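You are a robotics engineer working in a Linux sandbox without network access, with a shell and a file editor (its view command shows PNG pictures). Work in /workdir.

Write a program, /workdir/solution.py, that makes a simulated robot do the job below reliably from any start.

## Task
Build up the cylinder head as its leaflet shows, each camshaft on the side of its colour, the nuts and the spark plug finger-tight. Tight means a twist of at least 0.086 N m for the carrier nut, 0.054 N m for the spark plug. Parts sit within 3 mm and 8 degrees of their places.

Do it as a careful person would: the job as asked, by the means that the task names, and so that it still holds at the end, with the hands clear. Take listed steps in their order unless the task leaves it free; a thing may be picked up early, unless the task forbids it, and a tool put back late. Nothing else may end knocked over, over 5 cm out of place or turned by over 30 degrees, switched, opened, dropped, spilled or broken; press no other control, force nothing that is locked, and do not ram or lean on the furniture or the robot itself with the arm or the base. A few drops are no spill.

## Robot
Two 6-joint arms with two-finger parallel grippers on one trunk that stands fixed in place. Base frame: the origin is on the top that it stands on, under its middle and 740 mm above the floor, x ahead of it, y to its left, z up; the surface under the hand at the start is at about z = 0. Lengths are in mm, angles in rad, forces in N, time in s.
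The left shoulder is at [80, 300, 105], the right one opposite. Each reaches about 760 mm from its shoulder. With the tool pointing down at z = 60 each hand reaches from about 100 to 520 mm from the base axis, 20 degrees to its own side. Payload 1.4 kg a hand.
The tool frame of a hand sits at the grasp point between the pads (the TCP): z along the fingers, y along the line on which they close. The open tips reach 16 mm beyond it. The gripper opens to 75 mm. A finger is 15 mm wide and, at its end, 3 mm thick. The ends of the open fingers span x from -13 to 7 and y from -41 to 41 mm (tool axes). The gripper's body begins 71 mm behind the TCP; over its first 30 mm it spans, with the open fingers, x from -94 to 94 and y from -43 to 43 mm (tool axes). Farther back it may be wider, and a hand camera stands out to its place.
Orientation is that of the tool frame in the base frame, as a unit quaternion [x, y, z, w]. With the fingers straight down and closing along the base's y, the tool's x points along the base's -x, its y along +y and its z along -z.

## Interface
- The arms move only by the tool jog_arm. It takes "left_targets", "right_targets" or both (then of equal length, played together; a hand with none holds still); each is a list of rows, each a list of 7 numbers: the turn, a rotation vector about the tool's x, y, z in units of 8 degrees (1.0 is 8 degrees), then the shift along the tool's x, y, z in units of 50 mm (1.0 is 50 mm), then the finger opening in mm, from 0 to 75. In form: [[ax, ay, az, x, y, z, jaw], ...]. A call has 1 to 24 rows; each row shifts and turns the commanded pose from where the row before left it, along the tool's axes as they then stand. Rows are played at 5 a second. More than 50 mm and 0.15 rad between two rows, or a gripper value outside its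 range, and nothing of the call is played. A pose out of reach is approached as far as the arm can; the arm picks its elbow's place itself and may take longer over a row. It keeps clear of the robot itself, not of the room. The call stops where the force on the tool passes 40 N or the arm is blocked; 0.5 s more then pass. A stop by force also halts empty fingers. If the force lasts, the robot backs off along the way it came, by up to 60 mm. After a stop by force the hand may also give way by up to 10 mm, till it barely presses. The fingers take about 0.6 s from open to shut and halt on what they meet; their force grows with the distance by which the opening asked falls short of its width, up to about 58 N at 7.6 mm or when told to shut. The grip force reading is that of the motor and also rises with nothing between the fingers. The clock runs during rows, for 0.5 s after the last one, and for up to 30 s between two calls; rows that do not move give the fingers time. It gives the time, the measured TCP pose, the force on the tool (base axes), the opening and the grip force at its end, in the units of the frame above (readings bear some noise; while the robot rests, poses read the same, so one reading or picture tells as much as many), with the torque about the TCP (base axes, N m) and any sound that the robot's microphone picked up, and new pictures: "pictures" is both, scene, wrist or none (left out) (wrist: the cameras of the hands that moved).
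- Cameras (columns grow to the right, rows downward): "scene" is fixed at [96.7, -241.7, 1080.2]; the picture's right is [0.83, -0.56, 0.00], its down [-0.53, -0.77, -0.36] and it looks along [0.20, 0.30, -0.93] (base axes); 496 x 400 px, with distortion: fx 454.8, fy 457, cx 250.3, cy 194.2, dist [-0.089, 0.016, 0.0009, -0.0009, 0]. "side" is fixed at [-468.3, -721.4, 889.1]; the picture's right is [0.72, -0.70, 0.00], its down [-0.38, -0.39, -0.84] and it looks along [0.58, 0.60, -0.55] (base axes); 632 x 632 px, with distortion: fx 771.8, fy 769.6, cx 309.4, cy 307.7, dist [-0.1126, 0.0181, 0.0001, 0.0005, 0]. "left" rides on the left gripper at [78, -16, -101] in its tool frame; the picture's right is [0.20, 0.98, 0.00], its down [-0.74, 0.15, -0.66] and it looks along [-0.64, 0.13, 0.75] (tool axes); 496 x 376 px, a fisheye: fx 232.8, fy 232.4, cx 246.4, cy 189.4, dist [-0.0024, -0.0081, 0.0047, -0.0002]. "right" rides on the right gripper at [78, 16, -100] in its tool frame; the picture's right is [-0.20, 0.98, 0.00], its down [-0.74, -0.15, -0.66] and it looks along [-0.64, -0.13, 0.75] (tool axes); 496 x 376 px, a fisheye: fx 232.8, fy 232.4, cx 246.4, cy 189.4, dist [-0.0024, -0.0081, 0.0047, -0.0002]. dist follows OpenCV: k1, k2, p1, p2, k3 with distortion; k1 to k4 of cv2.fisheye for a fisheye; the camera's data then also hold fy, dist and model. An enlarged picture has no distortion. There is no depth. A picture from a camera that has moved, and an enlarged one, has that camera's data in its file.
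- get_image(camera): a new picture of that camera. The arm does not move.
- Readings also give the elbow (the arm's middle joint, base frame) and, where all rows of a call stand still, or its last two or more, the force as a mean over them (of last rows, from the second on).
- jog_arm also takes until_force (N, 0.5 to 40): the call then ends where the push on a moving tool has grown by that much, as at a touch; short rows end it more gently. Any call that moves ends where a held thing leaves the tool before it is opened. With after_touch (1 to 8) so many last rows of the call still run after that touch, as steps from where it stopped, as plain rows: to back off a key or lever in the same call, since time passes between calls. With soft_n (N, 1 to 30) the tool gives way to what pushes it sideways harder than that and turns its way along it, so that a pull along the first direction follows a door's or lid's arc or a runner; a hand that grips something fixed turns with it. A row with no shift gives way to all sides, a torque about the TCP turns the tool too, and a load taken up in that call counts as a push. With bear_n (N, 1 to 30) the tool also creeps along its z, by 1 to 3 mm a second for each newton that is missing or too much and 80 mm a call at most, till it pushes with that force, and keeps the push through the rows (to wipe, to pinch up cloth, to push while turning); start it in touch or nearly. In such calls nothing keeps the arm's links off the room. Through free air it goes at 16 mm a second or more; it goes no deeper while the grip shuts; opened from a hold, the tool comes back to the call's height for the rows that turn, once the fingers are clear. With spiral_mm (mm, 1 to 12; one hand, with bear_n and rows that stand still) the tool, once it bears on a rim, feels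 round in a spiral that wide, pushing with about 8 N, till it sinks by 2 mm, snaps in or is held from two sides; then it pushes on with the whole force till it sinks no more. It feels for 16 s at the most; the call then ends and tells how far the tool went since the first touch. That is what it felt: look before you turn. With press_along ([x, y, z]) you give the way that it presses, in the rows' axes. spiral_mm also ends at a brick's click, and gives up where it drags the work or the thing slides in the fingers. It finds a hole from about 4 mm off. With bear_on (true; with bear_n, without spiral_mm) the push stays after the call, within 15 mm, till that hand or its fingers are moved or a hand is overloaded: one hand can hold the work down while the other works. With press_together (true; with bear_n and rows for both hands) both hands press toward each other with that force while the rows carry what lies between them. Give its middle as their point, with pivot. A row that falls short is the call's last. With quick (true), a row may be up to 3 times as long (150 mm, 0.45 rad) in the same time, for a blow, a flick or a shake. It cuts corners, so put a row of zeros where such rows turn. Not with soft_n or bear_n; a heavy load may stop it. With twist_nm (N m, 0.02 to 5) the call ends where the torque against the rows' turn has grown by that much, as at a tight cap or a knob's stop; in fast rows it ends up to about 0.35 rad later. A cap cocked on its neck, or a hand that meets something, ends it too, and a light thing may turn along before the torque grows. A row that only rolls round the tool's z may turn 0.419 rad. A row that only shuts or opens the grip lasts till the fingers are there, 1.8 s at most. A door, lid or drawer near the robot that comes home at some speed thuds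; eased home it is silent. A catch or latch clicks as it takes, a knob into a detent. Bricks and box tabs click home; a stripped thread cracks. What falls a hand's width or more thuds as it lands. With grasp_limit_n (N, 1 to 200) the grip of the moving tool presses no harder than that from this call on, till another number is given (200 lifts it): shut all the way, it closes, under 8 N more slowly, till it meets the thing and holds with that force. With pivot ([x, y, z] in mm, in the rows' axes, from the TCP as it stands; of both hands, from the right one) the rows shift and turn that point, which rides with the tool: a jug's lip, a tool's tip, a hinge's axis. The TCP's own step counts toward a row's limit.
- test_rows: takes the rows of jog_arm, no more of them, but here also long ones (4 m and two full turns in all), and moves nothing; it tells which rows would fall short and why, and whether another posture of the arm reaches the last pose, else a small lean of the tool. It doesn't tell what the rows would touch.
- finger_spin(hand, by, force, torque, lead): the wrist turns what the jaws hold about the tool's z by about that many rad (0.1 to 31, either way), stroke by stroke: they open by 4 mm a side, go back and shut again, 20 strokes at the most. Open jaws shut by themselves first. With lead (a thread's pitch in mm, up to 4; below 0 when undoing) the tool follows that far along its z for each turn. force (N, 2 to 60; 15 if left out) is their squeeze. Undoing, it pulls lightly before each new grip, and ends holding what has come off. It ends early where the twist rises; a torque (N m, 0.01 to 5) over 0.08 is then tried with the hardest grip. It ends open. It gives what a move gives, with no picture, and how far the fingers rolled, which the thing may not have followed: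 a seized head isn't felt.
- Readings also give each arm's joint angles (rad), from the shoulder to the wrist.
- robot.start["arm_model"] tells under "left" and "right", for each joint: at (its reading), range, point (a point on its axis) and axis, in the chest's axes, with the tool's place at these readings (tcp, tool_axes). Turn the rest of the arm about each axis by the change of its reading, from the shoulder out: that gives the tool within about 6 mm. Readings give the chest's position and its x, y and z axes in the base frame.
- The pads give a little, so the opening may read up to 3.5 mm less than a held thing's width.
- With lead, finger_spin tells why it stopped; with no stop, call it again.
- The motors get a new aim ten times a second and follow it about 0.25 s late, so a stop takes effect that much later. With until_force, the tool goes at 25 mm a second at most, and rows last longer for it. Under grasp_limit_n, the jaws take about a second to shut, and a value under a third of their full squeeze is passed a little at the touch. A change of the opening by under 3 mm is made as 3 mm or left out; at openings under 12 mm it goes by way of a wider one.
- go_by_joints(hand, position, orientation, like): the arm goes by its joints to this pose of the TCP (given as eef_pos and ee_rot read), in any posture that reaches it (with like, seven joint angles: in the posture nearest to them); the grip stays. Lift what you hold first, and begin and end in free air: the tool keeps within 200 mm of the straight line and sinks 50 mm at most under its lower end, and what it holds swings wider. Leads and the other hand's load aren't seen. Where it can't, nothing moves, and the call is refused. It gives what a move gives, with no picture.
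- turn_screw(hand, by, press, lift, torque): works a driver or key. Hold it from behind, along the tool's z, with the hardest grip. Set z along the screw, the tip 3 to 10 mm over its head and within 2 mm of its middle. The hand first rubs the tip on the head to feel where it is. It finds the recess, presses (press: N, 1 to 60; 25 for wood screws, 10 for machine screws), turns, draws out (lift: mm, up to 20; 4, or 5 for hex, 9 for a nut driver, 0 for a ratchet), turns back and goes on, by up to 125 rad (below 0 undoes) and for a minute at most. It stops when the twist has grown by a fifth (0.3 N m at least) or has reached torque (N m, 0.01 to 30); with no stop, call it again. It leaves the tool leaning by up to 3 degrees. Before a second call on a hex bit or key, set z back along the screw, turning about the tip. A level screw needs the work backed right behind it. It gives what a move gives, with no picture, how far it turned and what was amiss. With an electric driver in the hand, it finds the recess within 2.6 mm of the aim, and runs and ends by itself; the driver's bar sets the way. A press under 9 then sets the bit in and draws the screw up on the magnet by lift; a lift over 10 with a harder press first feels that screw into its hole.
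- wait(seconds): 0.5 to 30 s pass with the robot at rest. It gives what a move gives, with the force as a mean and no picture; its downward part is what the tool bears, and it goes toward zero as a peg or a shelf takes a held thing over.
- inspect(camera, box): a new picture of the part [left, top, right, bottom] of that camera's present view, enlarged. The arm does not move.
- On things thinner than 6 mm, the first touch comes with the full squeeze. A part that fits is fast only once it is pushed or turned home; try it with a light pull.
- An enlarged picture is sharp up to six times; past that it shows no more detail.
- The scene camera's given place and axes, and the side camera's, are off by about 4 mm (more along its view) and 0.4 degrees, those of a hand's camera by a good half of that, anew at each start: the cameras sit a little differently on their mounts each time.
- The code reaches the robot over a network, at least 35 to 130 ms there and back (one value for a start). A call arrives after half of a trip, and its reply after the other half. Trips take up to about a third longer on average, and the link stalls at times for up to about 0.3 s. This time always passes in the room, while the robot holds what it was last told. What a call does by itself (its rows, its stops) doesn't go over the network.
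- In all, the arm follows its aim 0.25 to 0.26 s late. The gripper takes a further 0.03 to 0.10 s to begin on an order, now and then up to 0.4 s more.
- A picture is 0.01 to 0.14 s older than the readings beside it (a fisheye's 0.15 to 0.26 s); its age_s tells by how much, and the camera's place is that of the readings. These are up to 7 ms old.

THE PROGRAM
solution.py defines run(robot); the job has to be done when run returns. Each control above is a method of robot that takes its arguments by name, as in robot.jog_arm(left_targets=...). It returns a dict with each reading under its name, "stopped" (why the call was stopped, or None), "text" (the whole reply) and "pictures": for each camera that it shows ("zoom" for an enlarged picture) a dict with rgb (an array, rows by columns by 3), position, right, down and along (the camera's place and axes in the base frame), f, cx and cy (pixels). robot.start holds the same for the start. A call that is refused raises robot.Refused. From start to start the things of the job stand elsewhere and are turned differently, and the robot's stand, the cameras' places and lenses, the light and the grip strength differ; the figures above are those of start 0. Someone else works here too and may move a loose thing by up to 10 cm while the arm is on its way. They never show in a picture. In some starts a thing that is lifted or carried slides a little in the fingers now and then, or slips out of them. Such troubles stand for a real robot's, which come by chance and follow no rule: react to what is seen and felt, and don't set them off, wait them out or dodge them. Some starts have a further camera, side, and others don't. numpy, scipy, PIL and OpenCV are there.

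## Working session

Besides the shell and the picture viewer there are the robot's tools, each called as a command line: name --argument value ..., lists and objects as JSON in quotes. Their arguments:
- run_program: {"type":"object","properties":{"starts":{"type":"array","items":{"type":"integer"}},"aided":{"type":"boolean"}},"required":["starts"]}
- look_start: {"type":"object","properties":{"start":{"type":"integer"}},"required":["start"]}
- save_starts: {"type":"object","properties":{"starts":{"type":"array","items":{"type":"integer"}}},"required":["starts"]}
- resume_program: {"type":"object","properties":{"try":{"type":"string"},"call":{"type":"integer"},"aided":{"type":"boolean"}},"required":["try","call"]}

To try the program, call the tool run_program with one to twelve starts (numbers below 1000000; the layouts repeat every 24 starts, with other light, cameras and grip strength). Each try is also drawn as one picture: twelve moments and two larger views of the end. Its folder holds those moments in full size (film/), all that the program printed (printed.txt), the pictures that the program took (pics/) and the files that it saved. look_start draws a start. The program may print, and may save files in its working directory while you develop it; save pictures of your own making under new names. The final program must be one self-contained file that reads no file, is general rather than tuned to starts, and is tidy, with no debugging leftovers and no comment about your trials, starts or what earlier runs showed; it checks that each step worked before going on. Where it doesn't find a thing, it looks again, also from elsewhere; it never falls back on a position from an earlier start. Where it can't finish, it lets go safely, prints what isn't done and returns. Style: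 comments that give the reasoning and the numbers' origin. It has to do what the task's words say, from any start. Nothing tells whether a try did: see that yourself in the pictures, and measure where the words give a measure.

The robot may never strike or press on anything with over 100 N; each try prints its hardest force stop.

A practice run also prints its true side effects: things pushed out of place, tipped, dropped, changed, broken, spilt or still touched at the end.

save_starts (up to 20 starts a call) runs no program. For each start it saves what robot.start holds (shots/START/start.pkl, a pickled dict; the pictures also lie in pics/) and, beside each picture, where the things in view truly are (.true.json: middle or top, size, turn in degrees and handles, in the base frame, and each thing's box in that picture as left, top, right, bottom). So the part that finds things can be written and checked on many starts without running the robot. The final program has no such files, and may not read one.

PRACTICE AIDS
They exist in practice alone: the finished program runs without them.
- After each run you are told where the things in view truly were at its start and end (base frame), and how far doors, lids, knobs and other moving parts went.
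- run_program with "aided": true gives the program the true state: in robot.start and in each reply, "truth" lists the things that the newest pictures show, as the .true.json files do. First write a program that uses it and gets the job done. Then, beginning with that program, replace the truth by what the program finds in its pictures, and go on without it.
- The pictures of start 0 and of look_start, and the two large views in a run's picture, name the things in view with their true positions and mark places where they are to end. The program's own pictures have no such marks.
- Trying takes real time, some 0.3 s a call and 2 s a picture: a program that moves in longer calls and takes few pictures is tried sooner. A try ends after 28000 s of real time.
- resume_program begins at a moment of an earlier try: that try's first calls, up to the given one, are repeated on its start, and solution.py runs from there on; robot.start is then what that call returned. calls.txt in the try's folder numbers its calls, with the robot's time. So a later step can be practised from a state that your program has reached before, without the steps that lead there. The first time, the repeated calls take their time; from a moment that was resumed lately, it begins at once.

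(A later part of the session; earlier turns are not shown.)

```bash
cd /workdir; cat src/70_plan.py; cat src/55_kinds.py
```

```text
# ---------------------------------------------------------------------------
# Planning: which hand takes a part, how, and where it puts it. A part that no
# one grasp brings to its seat is set down on the way and taken afresh.
# ---------------------------------------------------------------------------
HOVER = 25.0                                      # how far the hand stays back for its first look
RELAY_COST = 7.0                                  # a plain move from table to seat costs about 4
# Strokes of the wrist on a thread, in steps of SPINS, and what each costs. A nut's flats come
# round every 60 degrees; for the first stroke alone, less will do.
STROKES = {8: 0.0, 4: 3.0}
FIRST_STROKES = {8: 0.0, 4: 1.5, 2: 4.0, 0: 8.0}
TOPPLE = 30.0                                     # a square bar let go so many degrees off a face falls onto it


def overhead(kind, place, T):
    """How far the tool has to rise from a grasp for its tips to be well over the part."""
    return min(apply(place, kind.shape.corners)[:, 2].max() - apply(T, TIPS)[2] + 7, 34.0)


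def over(arm, kind, place, T, back=0.0, spare=0.0):
    """The tool's pose just over a part that it is to take at T; drawn back, that for the first look."""
    return raised(arm, T, overhead(kind, place, T), back, spare)


class Station:
    """One way for a hand to be at a site: its grasp, the part's pose, and the jaws' opening."""

    def __init__(self, cost, site, arm, grasp, place, opening, stroke=0.0):
        self.cost, self.site, self.arm, self.grasp = cost, site, arm, grasp
        self.place, self.opening, self.stroke = place, opening, stroke
        self.vetted = False

    def allowed(self):
        """Whether the robot lets the hand be here, and 5 mm nearer to itself; asked only close to it."""
        arm, T = self.arm, self.place @ self.grasp.pose
        away = min(T[:2, 3], T[:2, 3] - arm.base[:2], key=norm)
        if norm(away) > 260:
            return True
        gate = leant(arm, tool_down(arm.around(arm.azimuth(T[:3, 3]), 260, 120), arm.azimuth(T[:3, 3])))
        high = leant(arm, shift(z=overhead(self.site.kind, self.place, T)) @ T @ shift(z=-HOVER))
        low, nearer = (arm.joints_for(P, 0.02) for P in (T, shift(*(-5 * unit(away))) @ T))
        if any(q is None for q in (gate, high, low, nearer)):
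            return False
        return arm.allowed([*np.linspace(arm.q, gate, 9)[1:], *np.linspace(gate, high, 7)[1:], low, nearer])


class Site:
    """Where a part is taken or put, as the (cost, pose) pairs that it may have there."""

    def __init__(self, world, part, places, taking, rise=20.0, strokes=None):
        self.kind, self.places, self.taking, self.rise, self.strokes = part.kind, places, taking, rise, strokes
        self.space = world.space(part).near(places[0][1][:3, 3])
        self.screens = world.screens(part)
        self.head = apply(world.head, HEAD_MIDDLE) if world.on_head(places[0][1][:3, 3]) else None
        self.failures = [F for F in world.failures if norm((F - places[0][1])[:3, 3]) < 90]
        self.rack = None                          # what the part is laid in, if not the head
        # Reaching down over a part, the fingers want 6 mm a side; at a pinch, or to let go, 3.5 do.
        self.slacks = ((6.0, 0.0), (3.5, 2.0)) if taking and not strokes else ((3.5, 0.0),)       # and their costs
        self._stations = {}

    def rate(self, arm, grasp, place):
        """The cost and the jaws' opening for one pose of the part; the cost is infinite if it can't be."""
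        T = place @ grasp.pose
        if T[2, 2] > -0.42:                       # past 65 degrees the hand's body would meet the table
            return np.inf, 0
        # The head guides a part for some way; elsewhere the hand may soon begin to lean.
        joints = [arm.joints_for(P) for P in (T, shift(z=self.rise if self.head is not None else 10) @ T)]
        if any(q is None for q in joints):
            return np.inf, 0
        # The hand has to get in, and out again; from the head it can always rise.
        backs = (0, HOVER) if self.taking else (0,) * (self.head is None)
        poses = [T] + [over(arm, self.kind, place, T, back) for back in backs]
        if any(P is None for P in poses):
            return np.inf, 0
        # If a small part has slid up in the fingers, they meet the table first, and it drops the rest of the way.
        best, floor = (np.inf, 0), 1.5 if self.taking or self.kind.long else -3.0
        for slack, cost in self.slacks:
            solids = hand_solids(arm, grasp.width + 2 * slack)
            room = min(min(self.space.clearance(solids, P), lowest(solids[-3:], P) - 3) for P in poses[::2])
            if room > 0.8 and lowest(solids, T) > floor:
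                best = min(best, (cost + 5 / room, grasp.width + 2 * slack))
            if best[0] < 2:
                break
        if best[0] == np.inf:
            return best
        spare = np.minimum(joints - JOINT_LOW, JOINT_HIGH - joints).min()
        # Far out, each joint's error counts for more.
        cost = best[0] + 0.12 / spare + 0.15 * abs(joints[0][5]) + 3 * (1 + T[2, 2]) + (arm.reach(T[:3, 3]) / 450) ** 4
        cost += 4 * angle_between(T[:3, 2], poses[-1][:3, 2])
        cost += 8 * max(0.95 - joints[0][2], 0)    # with the elbow nearly straight, the hand hunts up and down
        # What has failed is not tried in just the same way again.
        cost += sum(1.5 * math.exp(-(norm(step[3:]) / (25 * DEG)) ** 2 - (norm(step[:3]) / 20) ** 2)
                    for step in (to_step(inv(F) @ T) for F in self.failures))
        if self.head is not None:                 # the camera sees little of what is behind it
            cost += max(apply(inv(T), self.head)[0], 0) / 25
        if self.taking:
            marks = apply(place, self.kind.shape.corners[::len(self.kind.shape.corners) // 11 + 1])
            cost += 5 * (1 - unhidden(self.screens, (poses[2] @ arm.mount)[:3, 3], marks, -1.0).mean())
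        return cost, best[1]

    def stations(self, arm, grasp):
        """All ways to be here with a grasp, the best first."""
        if (arm, grasp) not in self._stations:
            rated = [self.rate(arm, grasp, place) for _, place in self.places]
            found = []
            for k, (extra, place) in enumerate(self.places):
                # On a thread the places are the SPINS, and a stroke runs clockwise through them.
                for steps, more in (self.strokes or {0: 0.0}).items():
                    cost = extra + more + np.mean([rated[k - n][0] for n in range(steps + 1)])
                    if cost < np.inf:
                        found.append(Station(cost, self, arm, grasp, place, rated[k][1], steps * 15 * DEG))
            self._stations[arm, grasp] = sorted(found, key=lambda s: s.cost)
        return self._stations[arm, grasp]

    def cost(self, arm, grasp):
        stations = self.stations(arm, grasp)
        return stations[0].cost if stations else np.inf


def cheapest(choices):
    """The least total of some (other costs, site, arm, grasp), and that choice; rates no more than it must."""
    best = np.inf, None
    for choice in sorted(choices, key=lambda c: c[0]):
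        other, site, arm, grasp = choice
        if other >= best[0]:
            break
        if other + site.cost(arm, grasp) < best[0]:
            best = other + site.cost(arm, grasp), choice
    return best


def best_station(choices):
    """The best station of some choices that the robot allows; None if there is none."""
    while (best := cheapest(choices))[1]:
        total, (_, site, arm, grasp) = best
        station = site.stations(arm, grasp)[0]
        if station.vetted or station.allowed():
            station.vetted, station.total = True, total
            return station
        site.stations(arm, grasp).pop(0)
    return None


class Plan:
    """The ways to bring a part to a seat."""

    def __init__(self, world, arms, part, seat):
        self.world, self.arms, self.part, self.kind = world, arms, part, part.kind
        self.seat = seat
        # The hand's way ends where the thread begins; a plain part falls the last 1.5 mm by itself.
        self.end = self.kind.thread[0] if self.kind.thread else 1.5
        self.goal = Site(world, part, [(cost, seat @ shift(z=self.end) @ turn) for cost, turn in self.kind.seatings],
                         False, self.kind.entry + 6 - self.end, self.kind.thread and FIRST_STROKES)
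        self._relays = {}

    @staticmethod
    def arm_cost(arm):
        """The left arm has the head before it; the right one has to be brought out, and calibrated once."""
        return 0.0 if arm.name == "left" else 1.5 if arm.calibrated else 3.0

    @cached_property
    def last_grasps(self):
        """The (cost, arm, grasp) with which the part can be put into its seat."""
        grasps = [(grasp.cost + self.arm_cost(arm) + self.goal.cost(arm, grasp.closed), arm, grasp)
                  for arm in self.arms for grasp in self.kind.grasps]
        return [choice for choice in grasps if choice[0] < np.inf]

    def relay(self, places, extra=0.0, otherwise=np.inf, rack=None, put=None):
        """A site to set the part down at, and the cost from there on. put are its poses as it is let go, if others."""
        again = Site(self.world, self.part, [(0.0, T) for T in places], True)
        onward = cheapest([(cost, again, arm, grasp) for cost, arm, grasp in self.last_grasps])[0]
        site = Site(self.world, self.part, [(0.0, T) for T in put or places], False)
        site.rack = rack
        return RELAY_COST + extra + min(onward, otherwise), site

    @cached_property
    def rack_relays(self):
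        """A camshaft does not roll away in its rest, and there the hand has room to tilt and turn it upright.

        One that is still rolled too far for the last grasp is set down there again.
        """
        space, relays = self.world.space(self.part), []
        for rack in self.world.loose(RACK) * (self.kind is CAMSHAFT):
            for slot in RACK_SLOTS:
                if space.clearance(self.kind.shape.solids, shift(z=8) @ rack.pose @ slot) > 2:
                    relays += [self.relay([rack.pose @ slot @ rot_y(k * 12 * DEG)], 0.0, 15 + 1.5 * abs(k), rack)
                               for k in range(-14, 16)]
        return relays

    def table_relays(self, first, topples):
        """Free spots on the table that both the first arm and the left one reach well.

        A carrier that has fallen over is stood on one edge there, to topple a quarter turn nearer upright.
        """
        kind, world, left = self.kind, self.world, self.arms[0]
        rest = kind.rests[0][0]
        if kind is CAMSHAFT:                      # on the table it keeps the roll that it has, at best
            rest = rest @ rot_y(camshaft_roll(self.part.pose))
            rest = shift(z=-apply(rest, kind.shape.corners)[:, 2].min()) @ rest
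        # The five best spots nearly always do; after a failure more are weighed.
        space, spots, relays, count = world.space(self.part), [], [], min(5 + 6 * self.part.misses, 17)
        for spot in sorted(world.places[world.bench.free(world.places, 45)] * (1, 1, 0),
                           key=lambda p: (first.reach(p) - 290) ** 2 + (left.reach(p) - 290) ** 2):
            if (len(spots) < count and all(norm(spot - other) > 55 for other in spots) and norm(spot) > 190
                    and min(arm.reach(spot) for arm in self.arms) > 190
                    and norm(space.cloud[:, :2] - spot[:2]).min() > 42):
                spots.append(spot)
        for spot, spin in itertools.product(spots, SPINS[::2] if kind.long else SPINS[:1]):
            T = shift(*spot) @ spin @ rest
            if space.clearance(kind.shape.solids, T) > 14 and world.bench.free(apply(T, kind.shape.corners)).all():
                places = [T @ turn for turn in (kind.turns if kind.long else SPINS)]
                if kind is CAMSHAFT:
                    relays.append(self.relay(places, 25.0, 40.0 if first is not left else np.inf))
                else:
                    # On its edge its middle is 3 mm higher; the last of the way down is felt.
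                    roll = 90 * (topples - 1) + TOPPLE
                    tipped = [shift(z=10) @ P @ rolled(side * roll) for P in places for side in SIGNS]
                    relays.append(self.relay(places, put=topples and tipped))
        return relays

    def onward(self, arm, grasp):
        """The choices of where to set the part down on the way."""
        toward = grasp.closed.pose[:3, 2]
        topples = round(abs(math.atan2(toward[1], -toward[2])) / (90 * DEG)) if self.kind is CARRIER else 0
        if (arm, topples) not in self._relays:    # the plug does not stand by itself
            self._relays[arm, topples] = [] if self.kind is PLUG else self.rack_relays + self.table_relays(arm, topples)
        return [(cost, site, arm, grasp.closed) for cost, site in self._relays[arm, topples] if cost < np.inf]

    def delivery(self, arm, grasp, direct=True):
        """Where to put the part once it is held; None if there is nowhere."""
        station = best_station([(0.0, self.goal, arm, grasp)]) if direct else None
        if station is None or station.cost > RELAY_COST + 5:
            station = best_station(self.onward(arm, grasp) + [(0.0 if direct else 100.0, self.goal, arm, grasp)])
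        return station

    def taking(self):
        """How to take the part from where it lies; None if no hand can."""
        kind, part = self.kind, self.part
        rise = kind.entry + 5 if self.world.on_head(part.middle) else 20.0
        site = Site(self.world, part, [(0.0, part.pose @ turn) for turn in kind.turns], True, rise)
        for grasps in (kind.grasps, kind.last_resorts):
            takes = [(grasp.cost + self.arm_cost(arm), arm, grasp) for arm in self.arms for grasp in grasps
                     if site.stations(arm, grasp)]
            if grasps is kind.last_resorts:       # it is enough to get the part out; they are too many to follow up
                takes = sorted(takes, key=lambda take: take[0] + site.cost(*take[1:]))[:20]
            choices = [(cost + self.goal.cost(arm, grasp.closed), site, arm, grasp) for cost, arm, grasp in takes]
            station = best_station(choices)
            if station is None or station.total > RELAY_COST + 8:
                choices += [(cost + cheapest(self.onward(arm, grasp))[0], site, arm, grasp)
                            for cost, arm, grasp in takes]
                station = best_station(choices)
            if station:
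                return station
            site.slacks += ((2.2, 6.0),)
        return None

    def screwing(self):
        """How to hold the part, which is on its thread, to turn it home."""
        site = Site(self.world, self.part, [(0.0, self.seat @ spin) for spin in SPINS], True, 20.0, STROKES)
        station = best_station([(grasp.cost + self.arm_cost(arm), site, arm, grasp)
                                for arm in self.arms for grasp in self.kind.grasps])
        if station is None:
            raise Trouble(f"no hand can turn the {self.kind.name}")
        return station


# ---------------------------------------------------------------------------
# The kinds of parts: how each can lie, how it can be held, how it is seated.
# ---------------------------------------------------------------------------
SPINS = [rot_z(k * 15 * DEG) for k in range(24)]
ANY_SPIN = [(0.0, T) for T in SPINS]
# Far off, the fingers have to lean outward; close to the arm's foot, inward.
PITCHES = (0.1, 0.25, 0.4, 0.55, 0.7, 0.85, -0.1, -0.3, -0.45, -0.6, -0.75)


class Grasp:
    """The tool's pose in a part's frame, the width it closes on, and how much less it is liked.

    One that comes at the part askew turns into the grasp closed, as the jaws square the part to themselves.
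    """

    def __init__(self, T, width, cost=0.0, closed=None):
        self.pose, self.width, self.cost, self.closed = T, width, cost, closed or self


def pinch(floor, pitch):
    """A pinch across y, the fingers pitched toward x, their lowest corner at the height floor."""
    return tool_down((0, 0, floor + BLADE_FRONT * abs(math.sin(pitch))), 0, pitch) @ shift(z=-TIP_Z)


def upright_grasps(floor, width):
    return [Grasp(pinch(floor, pitch), width, 3 * (pitch - 0.2) ** 2) for pitch in PITCHES]


def rolled(degrees, height=9.0):
    """A carrier's turn about its length, which is a bar 18 mm square."""
    return shift(z=height) @ rot_x(degrees * DEG) @ shift(z=-height)


def carrier_grasps():
    """Pinches of the middle, from any face. One that has fallen over is held high, to leave room to topple it.

    Where a carrier lies close beside the head, the hand has to lean away from that.
    """
    grasps = upright_grasps(4.0, 18.0)
    for face in (0, 90, 180, -90):
        for plain in upright_grasps(11.5 if face else 8.0, 18.0):
            square = Grasp(rolled(face) @ plain.pose, 18.0, plain.cost)
            grasps += [square] * bool(face)
            grasps += [Grasp(rolled(face) @ rolled(roll, 13) @ plain.pose, 18.0, plain.cost + 2 + abs(roll) / 5, square)
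                       for roll in (15, -15, 25, -25)]
    return grasps


def corner_grasps(grasps):
    """Pinches of a nut by its corners, for where the hand has no room to face two flats."""
    return [Grasp(rot_z(yaw * DEG) @ flat.pose, 14.8, flat.cost + abs(yaw) / 10)
            for flat in grasps for yaw in (0, 10, -10, 20, -20, 30)]


def camshaft_grasps(depth=7.0, pitches=(0.0, 0.2, 0.4), slides=(0.0,)):
    """Pinches of a lobe to a depth past the axis, from any side of it and with the camera toward either end."""
    grasps = []
    # The jaws meet the base circle, or one of them the nose's very end. From its flank they may squeeze it round.
    plain, flanks = (0, 12, 22, 32, 80, 90, 100, 148, 164, 180), (46, 62, 115, 130)
    for angle in sorted({wrap(side * angle, 360) for angle in plain + flanks for side in SIGNS}):
        roll = angle * DEG
        nose = -LOBE_RISE * math.sin(roll)
        low, high = min(-LOBE_BASE, nose - LOBE_NOSE), max(LOBE_BASE, nose + LOBE_NOSE)
        floor = -depth if high - low < 2 * LOBE_BASE + 0.1 else min(-depth, LOBE_RISE * math.cos(roll) - 3.5)
        for y, slide, side, pitch in itertools.product((VALVE_Y, -VALVE_Y), slides, SIGNS, pitches):
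            T = rot_y(roll) @ shift((low + high) / 2, y + slide) @ rot_z(side * np.pi / 2) @ pinch(floor, pitch)
            # The lobe nearer the sprocket is at the centre of mass; held by the other, the shaft tips.
            cost = abs(pitch) + (y < 0) * 5 + (high - low - 2 * LOBE_BASE) / 5 + 6 * (abs(angle) in flanks)
            grasps.append(Grasp(T, high - low, cost + abs(slide) / 4))
    return grasps


class Kind:
    """What all parts of a kind share.

    shape, outline  a fine and a quick model
    least           the share of their edges that a picture must bear out; shiny steel shows fewer
    turns           those that leave a part as it was
    seatings        the (cost, turn) with which it may sit in its seat
    entry           how far above that seat it first meets the head
    drop            from how far above it may be let go, to slide home by itself
    thread          how far it screws down, and its pitch
    rests, falls    the ways in which it is laid out, and further ones in which it may land
    """

    def __init__(self, name, count, shape, outline, least, middle, grasps=(), turns=(np.eye(4),), seatings=(),
                 entry=0.0, drop=1.8, thread=None):
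        self.name, self.count, self.shape, self.outline, self.least = name, count, shape, outline, least
        self.middle, self.radius = np.array(middle, float), norm(shape.corners - middle).max()
        self.grasps, self.turns, self.seatings, self.entry, self.thread = grasps, turns, seatings, entry, thread
        self.drop, self.long = drop, self.radius > 50
        self.rests, self.falls = [], []
        self.last_resorts = []                    # further grasps, for a part that lies in a tight spot

    def rest(self, turn=np.eye(4), period=0, raised=0.0, fallen=False):
        """Add a way to lie, which looks the same again after period degrees about the vertical."""
        corners = apply(turn, self.shape.corners)
        x, y, _ = apply(turn, self.middle)
        (self.falls if fallen else self.rests).append(
            (shift(-x, -y, raised - corners[:, 2].min()) @ turn, period * DEG))
        return self


TAPPET = Kind("tappet", 4, tappet_shape(1.5), tappet_shape(2.5), 0.5, (0, 0, 11), upright_grasps(14.0, 26.0),
              SPINS, ANY_SPIN, 17.5, 6.0).rest()
PLUG = Kind("spark plug", 1, plug_shape(1.5), plug_shape(2.5), 0.42, (0, 0, 36), upright_grasps(47.0, 10.6),
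            SPINS, ANY_SPIN, 10.8, thread=(6.0, 1.0)).rest(raised=11.0)
DOWEL = Kind("dowel", 2, dowel_shape(1.0), dowel_shape(1.5), 0.6, (0, 0, 12), upright_grasps(13.5, 10.0),
             SPINS, ANY_SPIN, 11.0, 4.5).rest()
CARRIER = Kind("carrier", 2, carrier_shape(2.0), carrier_shape(4.0), 0.6, (0, 0, 9), carrier_grasps(),
               SPINS[::12], ANY_SPIN[::12], 31.0, 4.5).rest(period=180)
CARRIER.rest(rolled(90), 360, 1.1, fallen=True).rest(rolled(180), 180, fallen=True)
NUT = Kind("nut", 4, nut_shape(1.0), nut_shape(1.5, chamfers=False), 0.5, (0, 0, 5.5), upright_grasps(3.2, 12.8),
           SPINS[::4], ANY_SPIN, 13.0, thread=(8.1, 1.25)).rest(period=60)
NUT.last_resorts = corner_grasps(NUT.grasps)
# Top-heavy on the flat floor of its saddles, a camshaft rolls a millimetre, or 6 degrees, to one side. So it
# is laid against the side that it leans to, and midway between the stops of its two collars.
CAMSHAFT_LEAN = shift(-0.3, -0.3) @ rot_y(-2.5 * DEG)
CAMSHAFT = Kind("camshaft", 2, camshaft_shape(2.0), camshaft_shape(4.0, any_roll=True), 0.32, (0, 9, 0),
                camshaft_grasps(), seatings=[(0.0, CAMSHAFT_LEAN)], entry=8.5, drop=2.2)
CAMSHAFT.rest(rot_x(6.6 * DEG), period=360)
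CAMSHAFT.last_resorts = camshaft_grasps(4.0, (-0.25, 0.1, 0.35, 0.6, 0.8), (0, -5, 5))
CAMSHAFT_ANY_ROLL = camshaft_shape(2.0, any_roll=True)
RACK = Kind("camshaft rest", 1, rack_shape(3.0), rack_shape(5.0), 0.55, (0, 0, 10)).rest(period=180)
RACK_SLOTS = [turn @ shift(x, 0, 34) for turn in SPINS[::12] for x in (-42, 42)]
STAND = Kind("plug stand", 1, stand_shape(2.0), stand_shape(4.0), 0.55, (0, 0, 12)).rest(period=180)
KINDS = (CAMSHAFT, RACK, CARRIER, STAND, PLUG, TAPPET, NUT, DOWEL)         # the largest first
SURE_MERIT = 0.1                                  # how far over its kind's least a find is beyond doubt


class Part(Thing):
    def __init__(self, kind, T, merit, colour, fallen):
        super().__init__(kind.shape, T)
        self.kind, self.colour = kind, colour
        self.merit = merit                        # the share of all its edges that were seen as it was found
        # Print, and the corners of other things, can pass faintly for a small part that stands alone.
        self.sure = kind not in (TAPPET, DOWEL, NUT) or merit > kind.least + SURE_MERIT
        self.checked = self.seated = self.tight = False       # checked: measured against its seat
        self.tries = self.misses = 0              # how often it was gone for, and did not go in
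        self.sought = False                       # since it was struck off
        self.origin = None                        # where it was last taken up
        self.askew = fallen or kind is CAMSHAFT   # whether it may lie any way, not just flat on the table

    @property
    def middle(self):
        return apply(self.pose, self.kind.middle)
```

```bash
cd /workdir; cat w/dev.py | head -220; cat solution.py; ls runs | tail -30
```

```text
"""development wrapper: logging, overlays, snapshots"""
import sys,pickle,time,os,io,re,glob,traceback
sys.path.insert(0,'/workdir/w')
os.environ.setdefault('OMP_NUM_THREADS','1')
import numpy as np,cv2,viz,sol
cv2.setNumThreads(1)
np.set_printoptions(precision=1,suppress=True,linewidth=200)
class Rec:
    def __init__(s,robot): s.r=robot;s.start=robot.start;s.Refused=robot.Refused;s.n=0;s.clock=0;s.f=open('rec.pkl','wb');s.wait=0;s.truth=None
    def __getattr__(s,name):
        def call(**k):
            if _D.get('at') and s.n-_D['at']>LIMIT and name=='test_rows' and not J[0].arm.part: _D['at']=0;raise sol.Impasse('limit')
            s.n+=1;t=time.time();cut=name=='jog_arm' and inject(k)
            try:
                r=getattr(s.r,name)(**k)
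                if cut: r=dict(r);r['stopped']='the held thing left the tool (injected)'
            except s.r.Refused as e: log('REFUSED',name,str(e)[:200]);raise
            s.wait+=time.time()-t;s.clock=r.get('clock',s.clock)
            pickle.dump((s.n,name,k,{a:b for a,b in r.items() if a!='pictures'}),s.f);s.f.flush()
            if r.get('truth'): s.truth=r['truth'];J[0] and note(s.truth)
            if r.get('stopped') : log('STOPPED',r['stopped'])
            if name!='test_rows':
                for l in r['text'].split('\n'):
                    if re.search('sound|hear|thud|click|crack|reach|short',l): log('TEXT',l[:200])
            return r
        return call
DROP={};_D={'part':None,'left':0,'done':set()}
def inject(k):
    """practice only: open the jaws part way through a carry"""
    job=J[0];arm=job and job.arm
    if not arm or not arm.part or arm.part.kind.name not in DROP: return False
    key=(arm.part.kind.name,_D.get('step',len(job.done)))
    if key in _D['done']: return False
    if _D['part']!=key:
        rng=np.random.default_rng([number(),SEED,key[1]]);_D['part']=key;_D['left']=rng.uniform(*DROP[key[0]])
    name=arm.name+'_targets';rows=k[name]
    for j,row in enumerate(rows):
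        _D['left']-=50*np.linalg.norm(row[3:6])
        if _D['left']<0:
            _D['done'].add(key);_D['at']=R[0].n;more=rows[j+1:j+2]
            k[name]=(rows[:j+1]+[[*r[:6],60.] for r in more]+[[0]*6+[60.]]*2+[[0]*6+[0.]]*2)[-24:] if j<19 else rows[:j-4]+[[0]*6+[60.]]*2+[[0]*6+[0.]]*2
            log('INJECT',key,arm.pose[:3,3]);return True
    return False
SEED=0;LIMIT=1e9
R=[None];N=[0];F=[None];T0=time.time()
def fmt(a): return f'{a:.2f}' if isinstance(a,(float,np.floating)) else re.sub(r'\s+',' ',str(a)).replace('[ ','[') if not isinstance(a,str) else a
def log(*a):
    if a[0]=='  paint': return
    if F[0] is None: F[0]=open('log.txt','w')
    F[0].write(f'{R[0].n if R[0] else 0} '+' '.join(map(fmt,a))+'\n');F[0].flush()
def show(view,items,label='',*more):
    os.makedirs('dbg',exist_ok=True);n=R[0].n
    cv2.imwrite(f'dbg/{n:04d}_{label.split()[0]}.jpg',viz.draw(view,items,1.2,f'{n} {label}'),[1,85])
    pickle.dump((dict(rgb=cv2.imencode('.png',view.rgb)[1],f=view.f,cx=view.centre[0],cy=view.centre[1]),view.camera,[T for _,T in items],label,more,[(shname(sh),T) for sh,T in view.screens if shname(sh)],R[0].truth,J[0].world.head),open(f'dbg/{n:04d}.pkl','wb')) if KEEP and label.split()[0] in KEEP else None
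KEEP=()
def shname(sh):
    if sh is sol.HEAD: return 'HEAD'
    for k in sol.KINDS:
        if sh is k.shape: return k.name
    for a in J[0].arms:
        if sh is sol.hand_shape(round(a.gap)): return round(a.gap)
def getview(f):
    pic,cam,Ts,label,more,scr,truth,head=pickle.load(open(f,'rb'));pic['rgb']=cv2.imdecode(pic['rgb'],1)
    K={k.name:k.shape for k in sol.KINDS};K['HEAD']=sol.HEAD
    v=sol.View(pic,cam,[(K[n] if isinstance(n,str) else sol.hand_shape(n),T) for n,T in scr])
    v.T,v.label,v.more,v.truth,v.head,v.file=Ts[0],label,more,truth,head,f
    return v
NAMES={'tappet':('bucket tappet',(0,0,11)),'spark plug':('spark plug',(0,0,36.5)),'dowel':('dowel pin',(0,0,12)),'carrier':('cam carrier',(0,0,9)),'nut':('carrier nut',(0,0,5.5)),'camshaft':('t camshaft',(0,9,0))}
J=[None]
def true(kind,T):
    """true less believed middle, both relative to the head, and true/believed tilt"""
    t=R[0].truth
    if not t: return ''
    t=t['things'] if isinstance(t,dict) else t
    if kind.name not in NAMES: return ''
    name,mid=NAMES[kind.name];head=J[0].world.head
    real=min([(365,80),(365,130),(365,380)],key=lambda h:sol.norm(h-head[:2,3]))
    if sol.norm(real-head[:2,3])>30: real=head[:2,3]
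    p=sol.apply(sol.inv(head)@T,mid);c=[x for x in t if name in x['name']]
    if not c: return 'T?'
    x=min(c,key=lambda x:sol.norm(np.array(x['centre'])-(*real,0)-p));q=np.array(x['centre'])-(*real,0)
    return f"| T {fmt(q)} off {fmt((q-p).round(1))} tilt {x['tilt']}/{np.degrees(np.arccos(min(1,T[2,2]))):.0f}"
sol.true=true
def stuck(arm,goal,space):
    os.makedirs('snap',exist_ok=True);J[0].stuck=(arm,goal,space)
    for a in J[0].arms: a.reply={k:v for k,v in a.reply.items() if k!='pictures'}
    dump(J[0],f'snap/stuck{R[0].n}.pkl');del J[0].stuck
sol.stuck=stuck
sol.log,sol.show=log,show
def table(robot):
    t={'robot':robot}
    for k in sol.KINDS: t[k.name]=k;t[k.name+'.shape']=k.shape
    return t
def dump(job,name):
    ids={id(v):k for k,v in table(job.robot).items()};ids.update({id(s):('step',i) for i,s in enumerate(sol.STEPS)})
    class P(pickle.Pickler):
        def persistent_id(s,o): return ids.get(id(o))
    with open(name,'wb') as f: P(f).dump((job,job.robot.n))
def load(name,robot):
    t=table(robot)
    class U(pickle.Unpickler):
        def persistent_load(s,k): return sol.STEPS[k[1]] if isinstance(k,tuple) else t[k]
    job,n=U(open(name,'rb')).load()
    if job.world:
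        for k,v in dict(failures=[],faint=[],surveys=0).items(): job.world.__dict__.setdefault(k,v)
        for p in job.world.parts+job.world.lost: p.__dict__.setdefault('sure',True)
    return job,n
def snap(job):
    os.makedirs('snap',exist_ok=True)
    for a in job.arms: a.reply={k:v for k,v in a.reply.items() if k!='pictures'}
    dump(job,f'snap/{job.robot.n}.pkl');log('SNAP',f'clock {job.robot.clock:.0f} real {time.time()-T0:.0f} cpu {time.process_time():.0f} rss {__import__("resource").getrusage(0).ru_maxrss//1024}')
def start(robot,resume=None):
    r=R[0]=Rec(robot)
    if not resume:
        pickle.dump(robot.start,open('start.pkl','wb'));return sol.Job(r)
    run=os.path.dirname(os.path.dirname(resume));r.start=pickle.load(open(run+'/start.pkl','rb'));pickle.dump(r.start,open('start.pkl','wb'))
    job,r.n=load(resume,r);return job
LAST={}
def note(t):
    t=t['things'] if isinstance(t,dict) else t
    for x in t:
        if 'cam carrier' in x['name'] and _D.get('at') and not any(a.part for a in J[0].arms) and (key:=(*x['centre'],x['tilt'])) not in _D['done']: _D['done'].add(key);log('    TRUEC',x['centre'],x['yaw'],x['tilt'])
        if 't camshaft' in x['name']:
            v=(x['tilt'],)
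            if LAST.get(x['name'],(0,))!=v and x['centre'][2]<100 and x['centre'][2]>96 and not any(a.part and a.part.kind is sol.CAMSHAFT for a in J[0].arms): log('    TRUE',x['name'][:4],x['centre'],x['tilt']);LAST[x['name']]=v
def final(): return str(LAST)
def number(): return int(re.search(r'start(\d+)',os.getcwd())[1])
def main(robot,resume=None,steps=15,only=None,drop={},seed=0,keep=(),limit=1e9):
    global SEED,KEEP,LIMIT
    LIMIT=limit
    DROP.update(drop);SEED=seed;KEEP=keep or KEEP
    job=J[0]=start(robot,resume)
    try:
        if not resume:
            job.begin();snap(job)
            import dettest;log('SURVEY',dettest.compare(job.world,number()))
        for k in only or ():
            _D['step']=k;_D['at']=0
            try: job.install(sol.STEPS[k])
            except sol.Impasse as e:
                log('IMPASSE',str(e));print('IMPASSE',k,str(e)[:80]);_D['at']=0;job.persist(job.leave,4)
                if str(e)!='limit': break
                job.world.parts=[p for p in job.world.parts if not (p.kind is sol.STEPS[k][0] and p.tries and not p.seated)]
            snap(job)
        while len(job.done)<steps and not only:
            job.install(sol.STEPS[len(job.done)]);snap(job)
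        msg='END ok'
    except Exception as e: msg='END FAIL '+(str(e) if isinstance(e,(sol.Trouble,sol.Impasse)) else traceback.format_exc()[-700:])
    _D['at']=0
    if steps==15: log('LEAVE',job.persist(job.leave,4))
    log('FINAL',final());log(msg);print(msg,len(job.done),f'calls {job.robot.n} real {time.time()-T0:.0f} cpu {time.process_time():.0f}')
_load=load
def load(name,robot):
    job,n=_load(name,robot)
    if job.world:
        w=job.world
        if not hasattr(w,'lost'):
            new=sol.World(w.bench,job.arms);w.places,w.chances,w.lost=new.places,new.chances,[]
        for p in w.parts+[a.part for a in job.arms if a.part]: p.__dict__.setdefault('checked',p.seated);p.__dict__.setdefault('askew',p.kind is sol.CAMSHAFT);p.__dict__.setdefault('sought',False)
    return job,n
import sys; sys.path.insert(0,'/workdir/w')
import dev
def run(robot): dev.main(robot,only=(7,8),keep=('part',))
050_start79
050_start80
050_start81
050_start82
050_start83
050_start84
050_start85
050_start86
051_start101
051_start103
051_start104
051_start106
051_start108
051_start109
051_start110
051_start113
051_start114
051_start115
051_start116
051_start98
052_start106
052_start108
052_start110
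052_start113
052_start114
052_start116
052_start84
052_start91
052_start95
052_start98
```

```bash
cd /workdir; for r in 052_start106 052_start110 052_start84 052_start91; do echo == $r; grep -E "STEP|deliver|aim|dip| z |confirm|TROUBLE|held" runs/$r/log.txt | cut -c1-150 | head -60; done
```

```text
== 052_start106
45 STEP 0 camshaft
60    held 0.79 0.61 27.40 [0.05 -0.08 0.54 -1.03 -0.27 -0.46] | T [93. 207. 45.] off [-1.1 -1.1 -2.1] tilt 3/3
60  deliver seat 2.39 0.00 -2.49
64    held 0.71 0.71 27.40 [-0.11 0.01 0.13 0.09 -0.06 -0.05] | T [36. 10. 127.] off [0.2 -1.1 0. ] tilt 2/2
76    aim [-0.62 0.43 0.94] [0.26 -0.32 0.12]
80    aim [0.06 -0.19 -0.15] [-0.1 -0.2 0.3]
81     dip 4.00 [0.05 -0.76 3.67] | T [38. 8. 102.] off [0.2 0.1 0.4] tilt 1/1
82     z 0.50 [-0.75 -0.37 1.09] [4.7, 1.6, -1.8] | T [37. 8. 99.] off [0. -0.3 -0.1] tilt 3/2
83     z -3.00 [0.63 0. 0.28] [0.2, 0.0, 1.8] | T [38. 8. 98.] off [-0.3 -0.7 -0.3] tilt 3/3
84     z side [-0.16 0.44 0.44] | T [37. 8. 98.] off [-0.5 -1.1 -0.4] tilt 4/4
88   confirm camshaft [-0.61 -0.27 0.58] 4.42
88 STEP 1 camshaft
99    held 0.71 0.68 27.40 [-0.06 0.09 -0.15 0.09 0.04 0.05] | T [-130. -90. 40.] off [1.9 1. 0.1] tilt 7/7
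99  deliver seat 1.30 0.00 -2.49
104    held 0.73 0.73 27.40 [-0.02 -0.05 0.02 0.07 -0.02 0.01] | T [-40. 5. 127.] off [-0.2 -0.5 0.6] tilt 2/2
110    aim [-0.23 1.62 -0.19] [0.39 -0.66 0.14]
121    aim [0.68 -1.62 0.21] [-0.68 -1. -0.04]
132    aim [-0.16 -0.27 0.44] [-0.37 -0.7 0.09]
133     dip 4.00 [-0.08 1.05 3.54] | T [-38. 8. 102.] off [0.4 -1.7 0.5] tilt 0/0
134     z 0.50 [-0.04 -0.28 0.35] [1.8, -0.4, -2.5] | T [-39. 8. 98.] off [-0.7 -0.4 -0.3] tilt 2/2
135     z -3.00 [0.08 -0.21 0.19] [1.2, 0.2, 0.4] | T [-39. 8. 98.] off [-0.8 -0.5 -0.2] tilt 2/2
136     z side [0.32 -0.32 0.03] | T [-39. 8. 98.] off [-1. -0.4 -0.1] tilt 3/4
140   confirm camshaft [-0.51 -0.25 -0.05] 3.07
== 052_start110
60 STEP 0 camshaft
71    held 0.63 0.55 27.60 [0.32 0. -0.27 -0.74 -0.08 -0.2 ] | T [106. 209. 49.] off [2.2 -0.9 0.9] tilt 3/3
71  deliver seat 1.68 0.00 -2.56
75    held 0.64 0.64 27.60 [0.01 -0.08 -0.02 -0.24 0.02 0.05] | T [37. 3. 116.] off [-0.3 -0.5 0.9] tilt 1/1
80    aim [0.18 -0.38 0.54] [-0.4 -0.29 -0.09]
81     dip 4.00 [-0.93 -0.19 2.72] | T [37. 9. 102.] off [0.2 0.5 1.1] tilt 2/2
82     z 0.50 [-0.81 -1.46 0.99] [2.3, -2.4, -3.1] | T [37. 7. 100.] off [0.1 -0.2 1.1] tilt 3/3
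83     z -3.00 [0.66 -0.74 -0.77] [-2.1, 1.4, -0.8] | T [38. 8. 98.] off [-0.4 0. 0.8] tilt 4/3
84     z -6.50 [0.86 -0.25 -0.31] [3.0, -4.3, 5.9] | T [38. 8. 98.] off [-0.6 -0.5 0.3] tilt 4/3
85     z side [0.08 0.16 -0.27] | T [37. 8. 98.] off [-0.8 -0.9 0.3] tilt 6/5
89   confirm camshaft [-0.41 -0.01 -0.27] 5.95
103    held 0.60 0.57 27.60 [-0.13 0.08 0.09 -0.61 -0.12 -0.31] | T [38. 8. 108.] off [-0.3 -1.3 0.1] tilt 7/8
103  deliver seat 1.67 0.00 -2.56
105    held 0.61 0.61 27.60 [-0.01 0.03 0.02 0.08 0.03 -0.03] | T [38. 8. 108.] off [-0.3 -0.9 0.1] tilt 7/8
117    aim [-0.07 0.49 -3.64] [0.78 0.14 -0.08]
118     dip 4.00 [0.97 0.37 0.96] | T [37. 8. 99.] off [-1.6 -1.1 -0.1] tilt 1/1
119     z 0.50 [0.55 -0.26 0.46] [4.0, -3.3, 0.5] | T [37. 8. 98.] off [-1.3 -0.4 -0.4] tilt 2/2
120     z -3.00 [0.67 0.2 0.53] [2.9, -2.2, 0.0] | T [37. 8. 98.] off [-1.4 -0.9 -0.5] tilt 2/3
121     z side [0.59 -0.27 0.45] | T [37. 8. 98.] off [-1.3 -0.4 -0.4] tilt 4/5
125   confirm camshaft [0.81 -0.74 -0.33] 3.63
125 STEP 1 camshaft
137    held 0.64 0.44 27.60 [-0.48 0.02 0.26 0. 0. -0.31] | T [-152. 90. 41.] off [0.7 0. 1.2] tilt 7/6
137  deliver seat 1.38 0.00 -2.56
142    held 0.68 0.67 27.60 [0.01 -0.11 -0.08 0.15 -0. -0.02] | T [-37. 5. 126.] off [0. -0.5 0.2] tilt 3/3
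146    aim [-0.43 0. -0.13] [-0.16 -0.19 -0.11]
147     dip 4.00 [0.55 0.81 2.68] | T [-38. 8. 101.] off [-0.2 -1.5 0.1] tilt 2/2
148     z 0.50 [0.18 -0.46 0.13] [3.3, -3.9, -1.1] | T [-38. 8. 99.] off [0.1 -0.3 0.8] tilt 2/2
149     z -3.00 [0.1 -0.47 0.02] [2.1, -1.0, -0.3] | T [-38. 8. 98.] off [0.2 -0.2 -0. ] tilt 2/2
150     z side [0.51 0.23 0.18] | T [-39. 8. 98.] off [-1.2 -0.9 -0.2] tilt 4/4
154   confirm camshaft [-0.57 0.04 0.05] 4.05
== 052_start84
37 STEP 0 camshaft
49    held 0.61 0.51 27.60 [-0.49 -0.15 -0.2 -0.26 -0.19 -0.24] | T [109. 223. 52.] off [-1.7 -1. -4.2] tilt 3/2
49  deliver seat 2.37 0.00 -2.54
53    held 0.63 0.57 27.60 [-0.27 0.16 0.78 -0.15 -0.08 -0.01] | T [34. 11. 116.] off [0.1 -0.2 0.3] tilt 0/1
65    aim [-1.32 -0.18 -0.02] [0.05 -0.14 -0.08]
75    aim [-0.03 -0.47 -0.12] [-0.17 -0.2 -0.29]
76     dip 4.00 [0.1 0.5 2.61] | T [38. 9. 100.] off [0.3 -0.2 -0.5] tilt 2/1
77     z 0.50 [0.31 0.31 1.67] [1.7, 0.3, -3.0] | T [38. 8. 99.] off [0. -1. -0.7] tilt 4/3
78     z -3.00 [0.71 0.61 0.99] [-2.3, -1.5, 1.9] | T [39. 8. 98.] off [0.6 -1.3 -1. ] tilt 4/3
79     z side [0.18 -0.17 1.23] | T [38. 8. 98.] off [0.1 -0.5 -1.2] tilt 6/5
83   confirm camshaft [-0.75 -0.49 0.23] 9.57
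96    held 0.57 0.54 27.40 [-0.17 0. 0.1 -0.16 0.04 0.38] | T [35. 8. 108.] off [-0.6 -1. -0.1] tilt 12/12
96  deliver seat 1.55 0.00 -2.54
98    held 0.60 0.59 27.40 [0.01 0.02 -0. 0.09 0.01 0. ] | T [35. 8. 108.] off [-0.2 -0.2 0.7] tilt 12/12
105    aim [-0.93 -0.83 -0.48] [-0. 0.8 -0.15]
112    aim [0.3 -0.59 -0.73] [0.01 0.54 0.01]
115    aim [0.03 0.23 0.33] [0.28 0.46 0.08]
116     dip 4.00 [-0.16 -0.01 3.55] | T [38. 8. 102.] off [0.5 -0.7 0.5] tilt 2/2
117     z 0.50 [-0.14 -0.26 0.55] [3.6, 1.6, -3.1] | T [38. 8. 99.] off [0.5 -0.4 0.5] tilt 3/3
118     z -3.00 [-0.09 -0.12 0.14] [0.6, 0.5, 0.1] | T [38. 8. 98.] off [0.4 -0.6 -0.1] tilt 3/3
119     z side [-0.23 -0.1 0.32] | T [37. 8. 98.] off [-0.5 -0.6 -0.4] tilt 5/5
123   confirm camshaft [-0.53 -0.43 -0.2 ] 4.62
123 STEP 1 camshaft
136    held 0.64 0.58 27.20 [0.09 -0.1 0.49 -0.54 0.1 0.21] | T [28. 226. 51.] off [-0.4 -2.3 -3.2] tilt 2/2
136  deliver seat 2.41 0.00 -2.54
140    held 0.59 0.58 27.20 [-0.01 0.23 0.15 -0.33 0.04 0.15] | T [-37. 6. 131.] off [-0.3 -0.8 -0.3] tilt 3/2
148    aim [0.02 -0.02 -0.42] [0.46 -0.43 -0.25]
149     dip 4.00 [-0.11 0.15 3.6 ] | T [-39. 8. 101.] off [-0.6 -0.9 -0.5] tilt 1/1
150     z 0.50 [0.32 -0.44 1.28] [2.1, 1.2, -2.3] | T [-39. 8. 99.] off [-1. -0.3 -0.3] tilt 3/3
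151     z -3.00 [-0.15 1.16 0.71] [0.3, -2.3, 1.2] | T [-38. 8. 98.] off [0.5 -1.9 -0.7] tilt 3/3
152     z side [0.36 0.25 0.6 ] | T [-39. 8. 98.] off [-1.1 -1. -0.7] tilt 5/5
156   confirm camshaft [-0.57 -0.41 1. ] 4.87
== 052_start91
58 STEP 0 camshaft
67    held 0.66 0.40 27.50 [-0.6 -0.03 -0.04 -0.08 0.16 0.13] | T [125. 185. 48.] off [-1. -0.4 0.9] tilt 3/4
67  deliver seat 1.56 0.00 -2.55
71    held 0.65 0.64 27.50 [-0.08 -0.03 0.28 -0.11 -0.1 -0.04] | T [37. 2. 119.] off [-0.5 -0.1 0.6] tilt 1/1
81    aim [0.65 0.74 1.03] [-0.08 -0.07 0.12]
90    aim [-0.01 -0.18 0.46] [-0.53 -0.12 0.15]
91     dip 4.00 [0.23 0.43 4.74] | T [38. 8. 103.] off [0. -1.1 0.1] tilt 2/2
92     z 0.50 [0.15 0.54 0.9 ] [2.2, -2.5, -2.9] | T [38. 8. 99.] off [0.2 -1.2 0.1] tilt 2/2
93     z -3.00 [-0.06 0.48 1.08] [2.2, -1.5, -1.0] | T [38. 8. 99.] off [0.4 -1.2 -0.1] tilt 3/3
94     z side [0.47 2. 0.56] | T [37. 9. 99.] off [-1.2 -1.7 0.4] tilt 4/5
98   confirm camshaft [-0.18 0.51 0.03] 5.88
109    held 0.65 0.60 27.50 [-0.24 0.01 -0.02 0.28 -0.17 0.06] | T [35. 8. 105.] off [-0. 1. 0.8] tilt 6/5
109  deliver seat 1.54 0.00 -2.55
111    held 0.66 0.66 27.50 [-0.01 -0.04 -0. 0.12 -0. 0.02] | T [35. 8. 105.] off [0.2 -0.6 0.5] tilt 6/5
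123    aim [-0.41 0.59 -0.27] [0.72 -0.26 0.05]
134    aim [0.87 1.1 1.94] [0.81 -0.94 0.11]
145    aim [-0.01 0.25 0.74] [0.65 -0.66 -0.04]
146     dip 4.00 [-0.99 -2.36 1.58] | T [37. 7. 100.] off [0.3 0.7 0.4] tilt 0/0
147     z 0.50 [-0.42 -2.06 0.35] [3.0, -1.5, 1.4] | T [37. 7. 98.] off [-0.3 0.4 -0.4] tilt 2/2
148     z -3.00 [-0.46 -1.93 0.45] [2.9, -2.8, 3.8] | T [37. 7. 98.] off [-0.3 0.2 -0.4] tilt 2/3
149     z side [0.21 -0.97 0.38] | T [37. 7. 98.] off [-0.9 -0.7 -0.5] tilt 4/4
153   confirm camshaft [-0.5 -1.31 -0.11] 4.69
153 STEP 1 camshaft
169    held 0.67 0.51 27.50 [-0.45 -0.07 0.27 -1.03 -0.08 -0.12] | T [43. 198. 46.] off [-1.3 -0. 1.3] tilt 3/3
169  deliver seat 1.30 0.00 -2.55
173    held 0.68 0.20 27.50 [-0.12 0.18 3.66 -3.06 0.22 0.04] | T [-39. 2. 118.] off [-0.5 -0.4 0.3] tilt 4/4
178    aim [0.33 -0.49 -0.01] [-0.68 -0.08 0.1 ]
184    aim [-0.52 0.02 0.3 ] [-0.48 0.08 -0.08]
195    aim [-0.37 -0.09 0.24] [-0.38 0.05 0. ]
196     dip 4.00 [0.78 0.6 3.2 ] | T [-38. 8. 102.] off [-0.5 -1.3 0.6] tilt 2/2
197     z 0.50 [-0.02 -0.14 0.99] [1.8, -3.2, -2.1] | T [-39. 8. 99.] off [-0.7 -0.6 -0. ] tilt 3/3
198     z -3.00 [0.13 -0.26 0.32] [1.1, -2.5, 3.0] | T [-38. 7. 98.] off [0.2 -1.4 -0.3] tilt 3/3
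199     z side [0.28 -0.04 0.32] | T [-39. 7. 98.] off [-1. -1.7 -0.3] tilt 4/4
203   confirm camshaft [-0.53 -1.01 -0.12] 4.47
```

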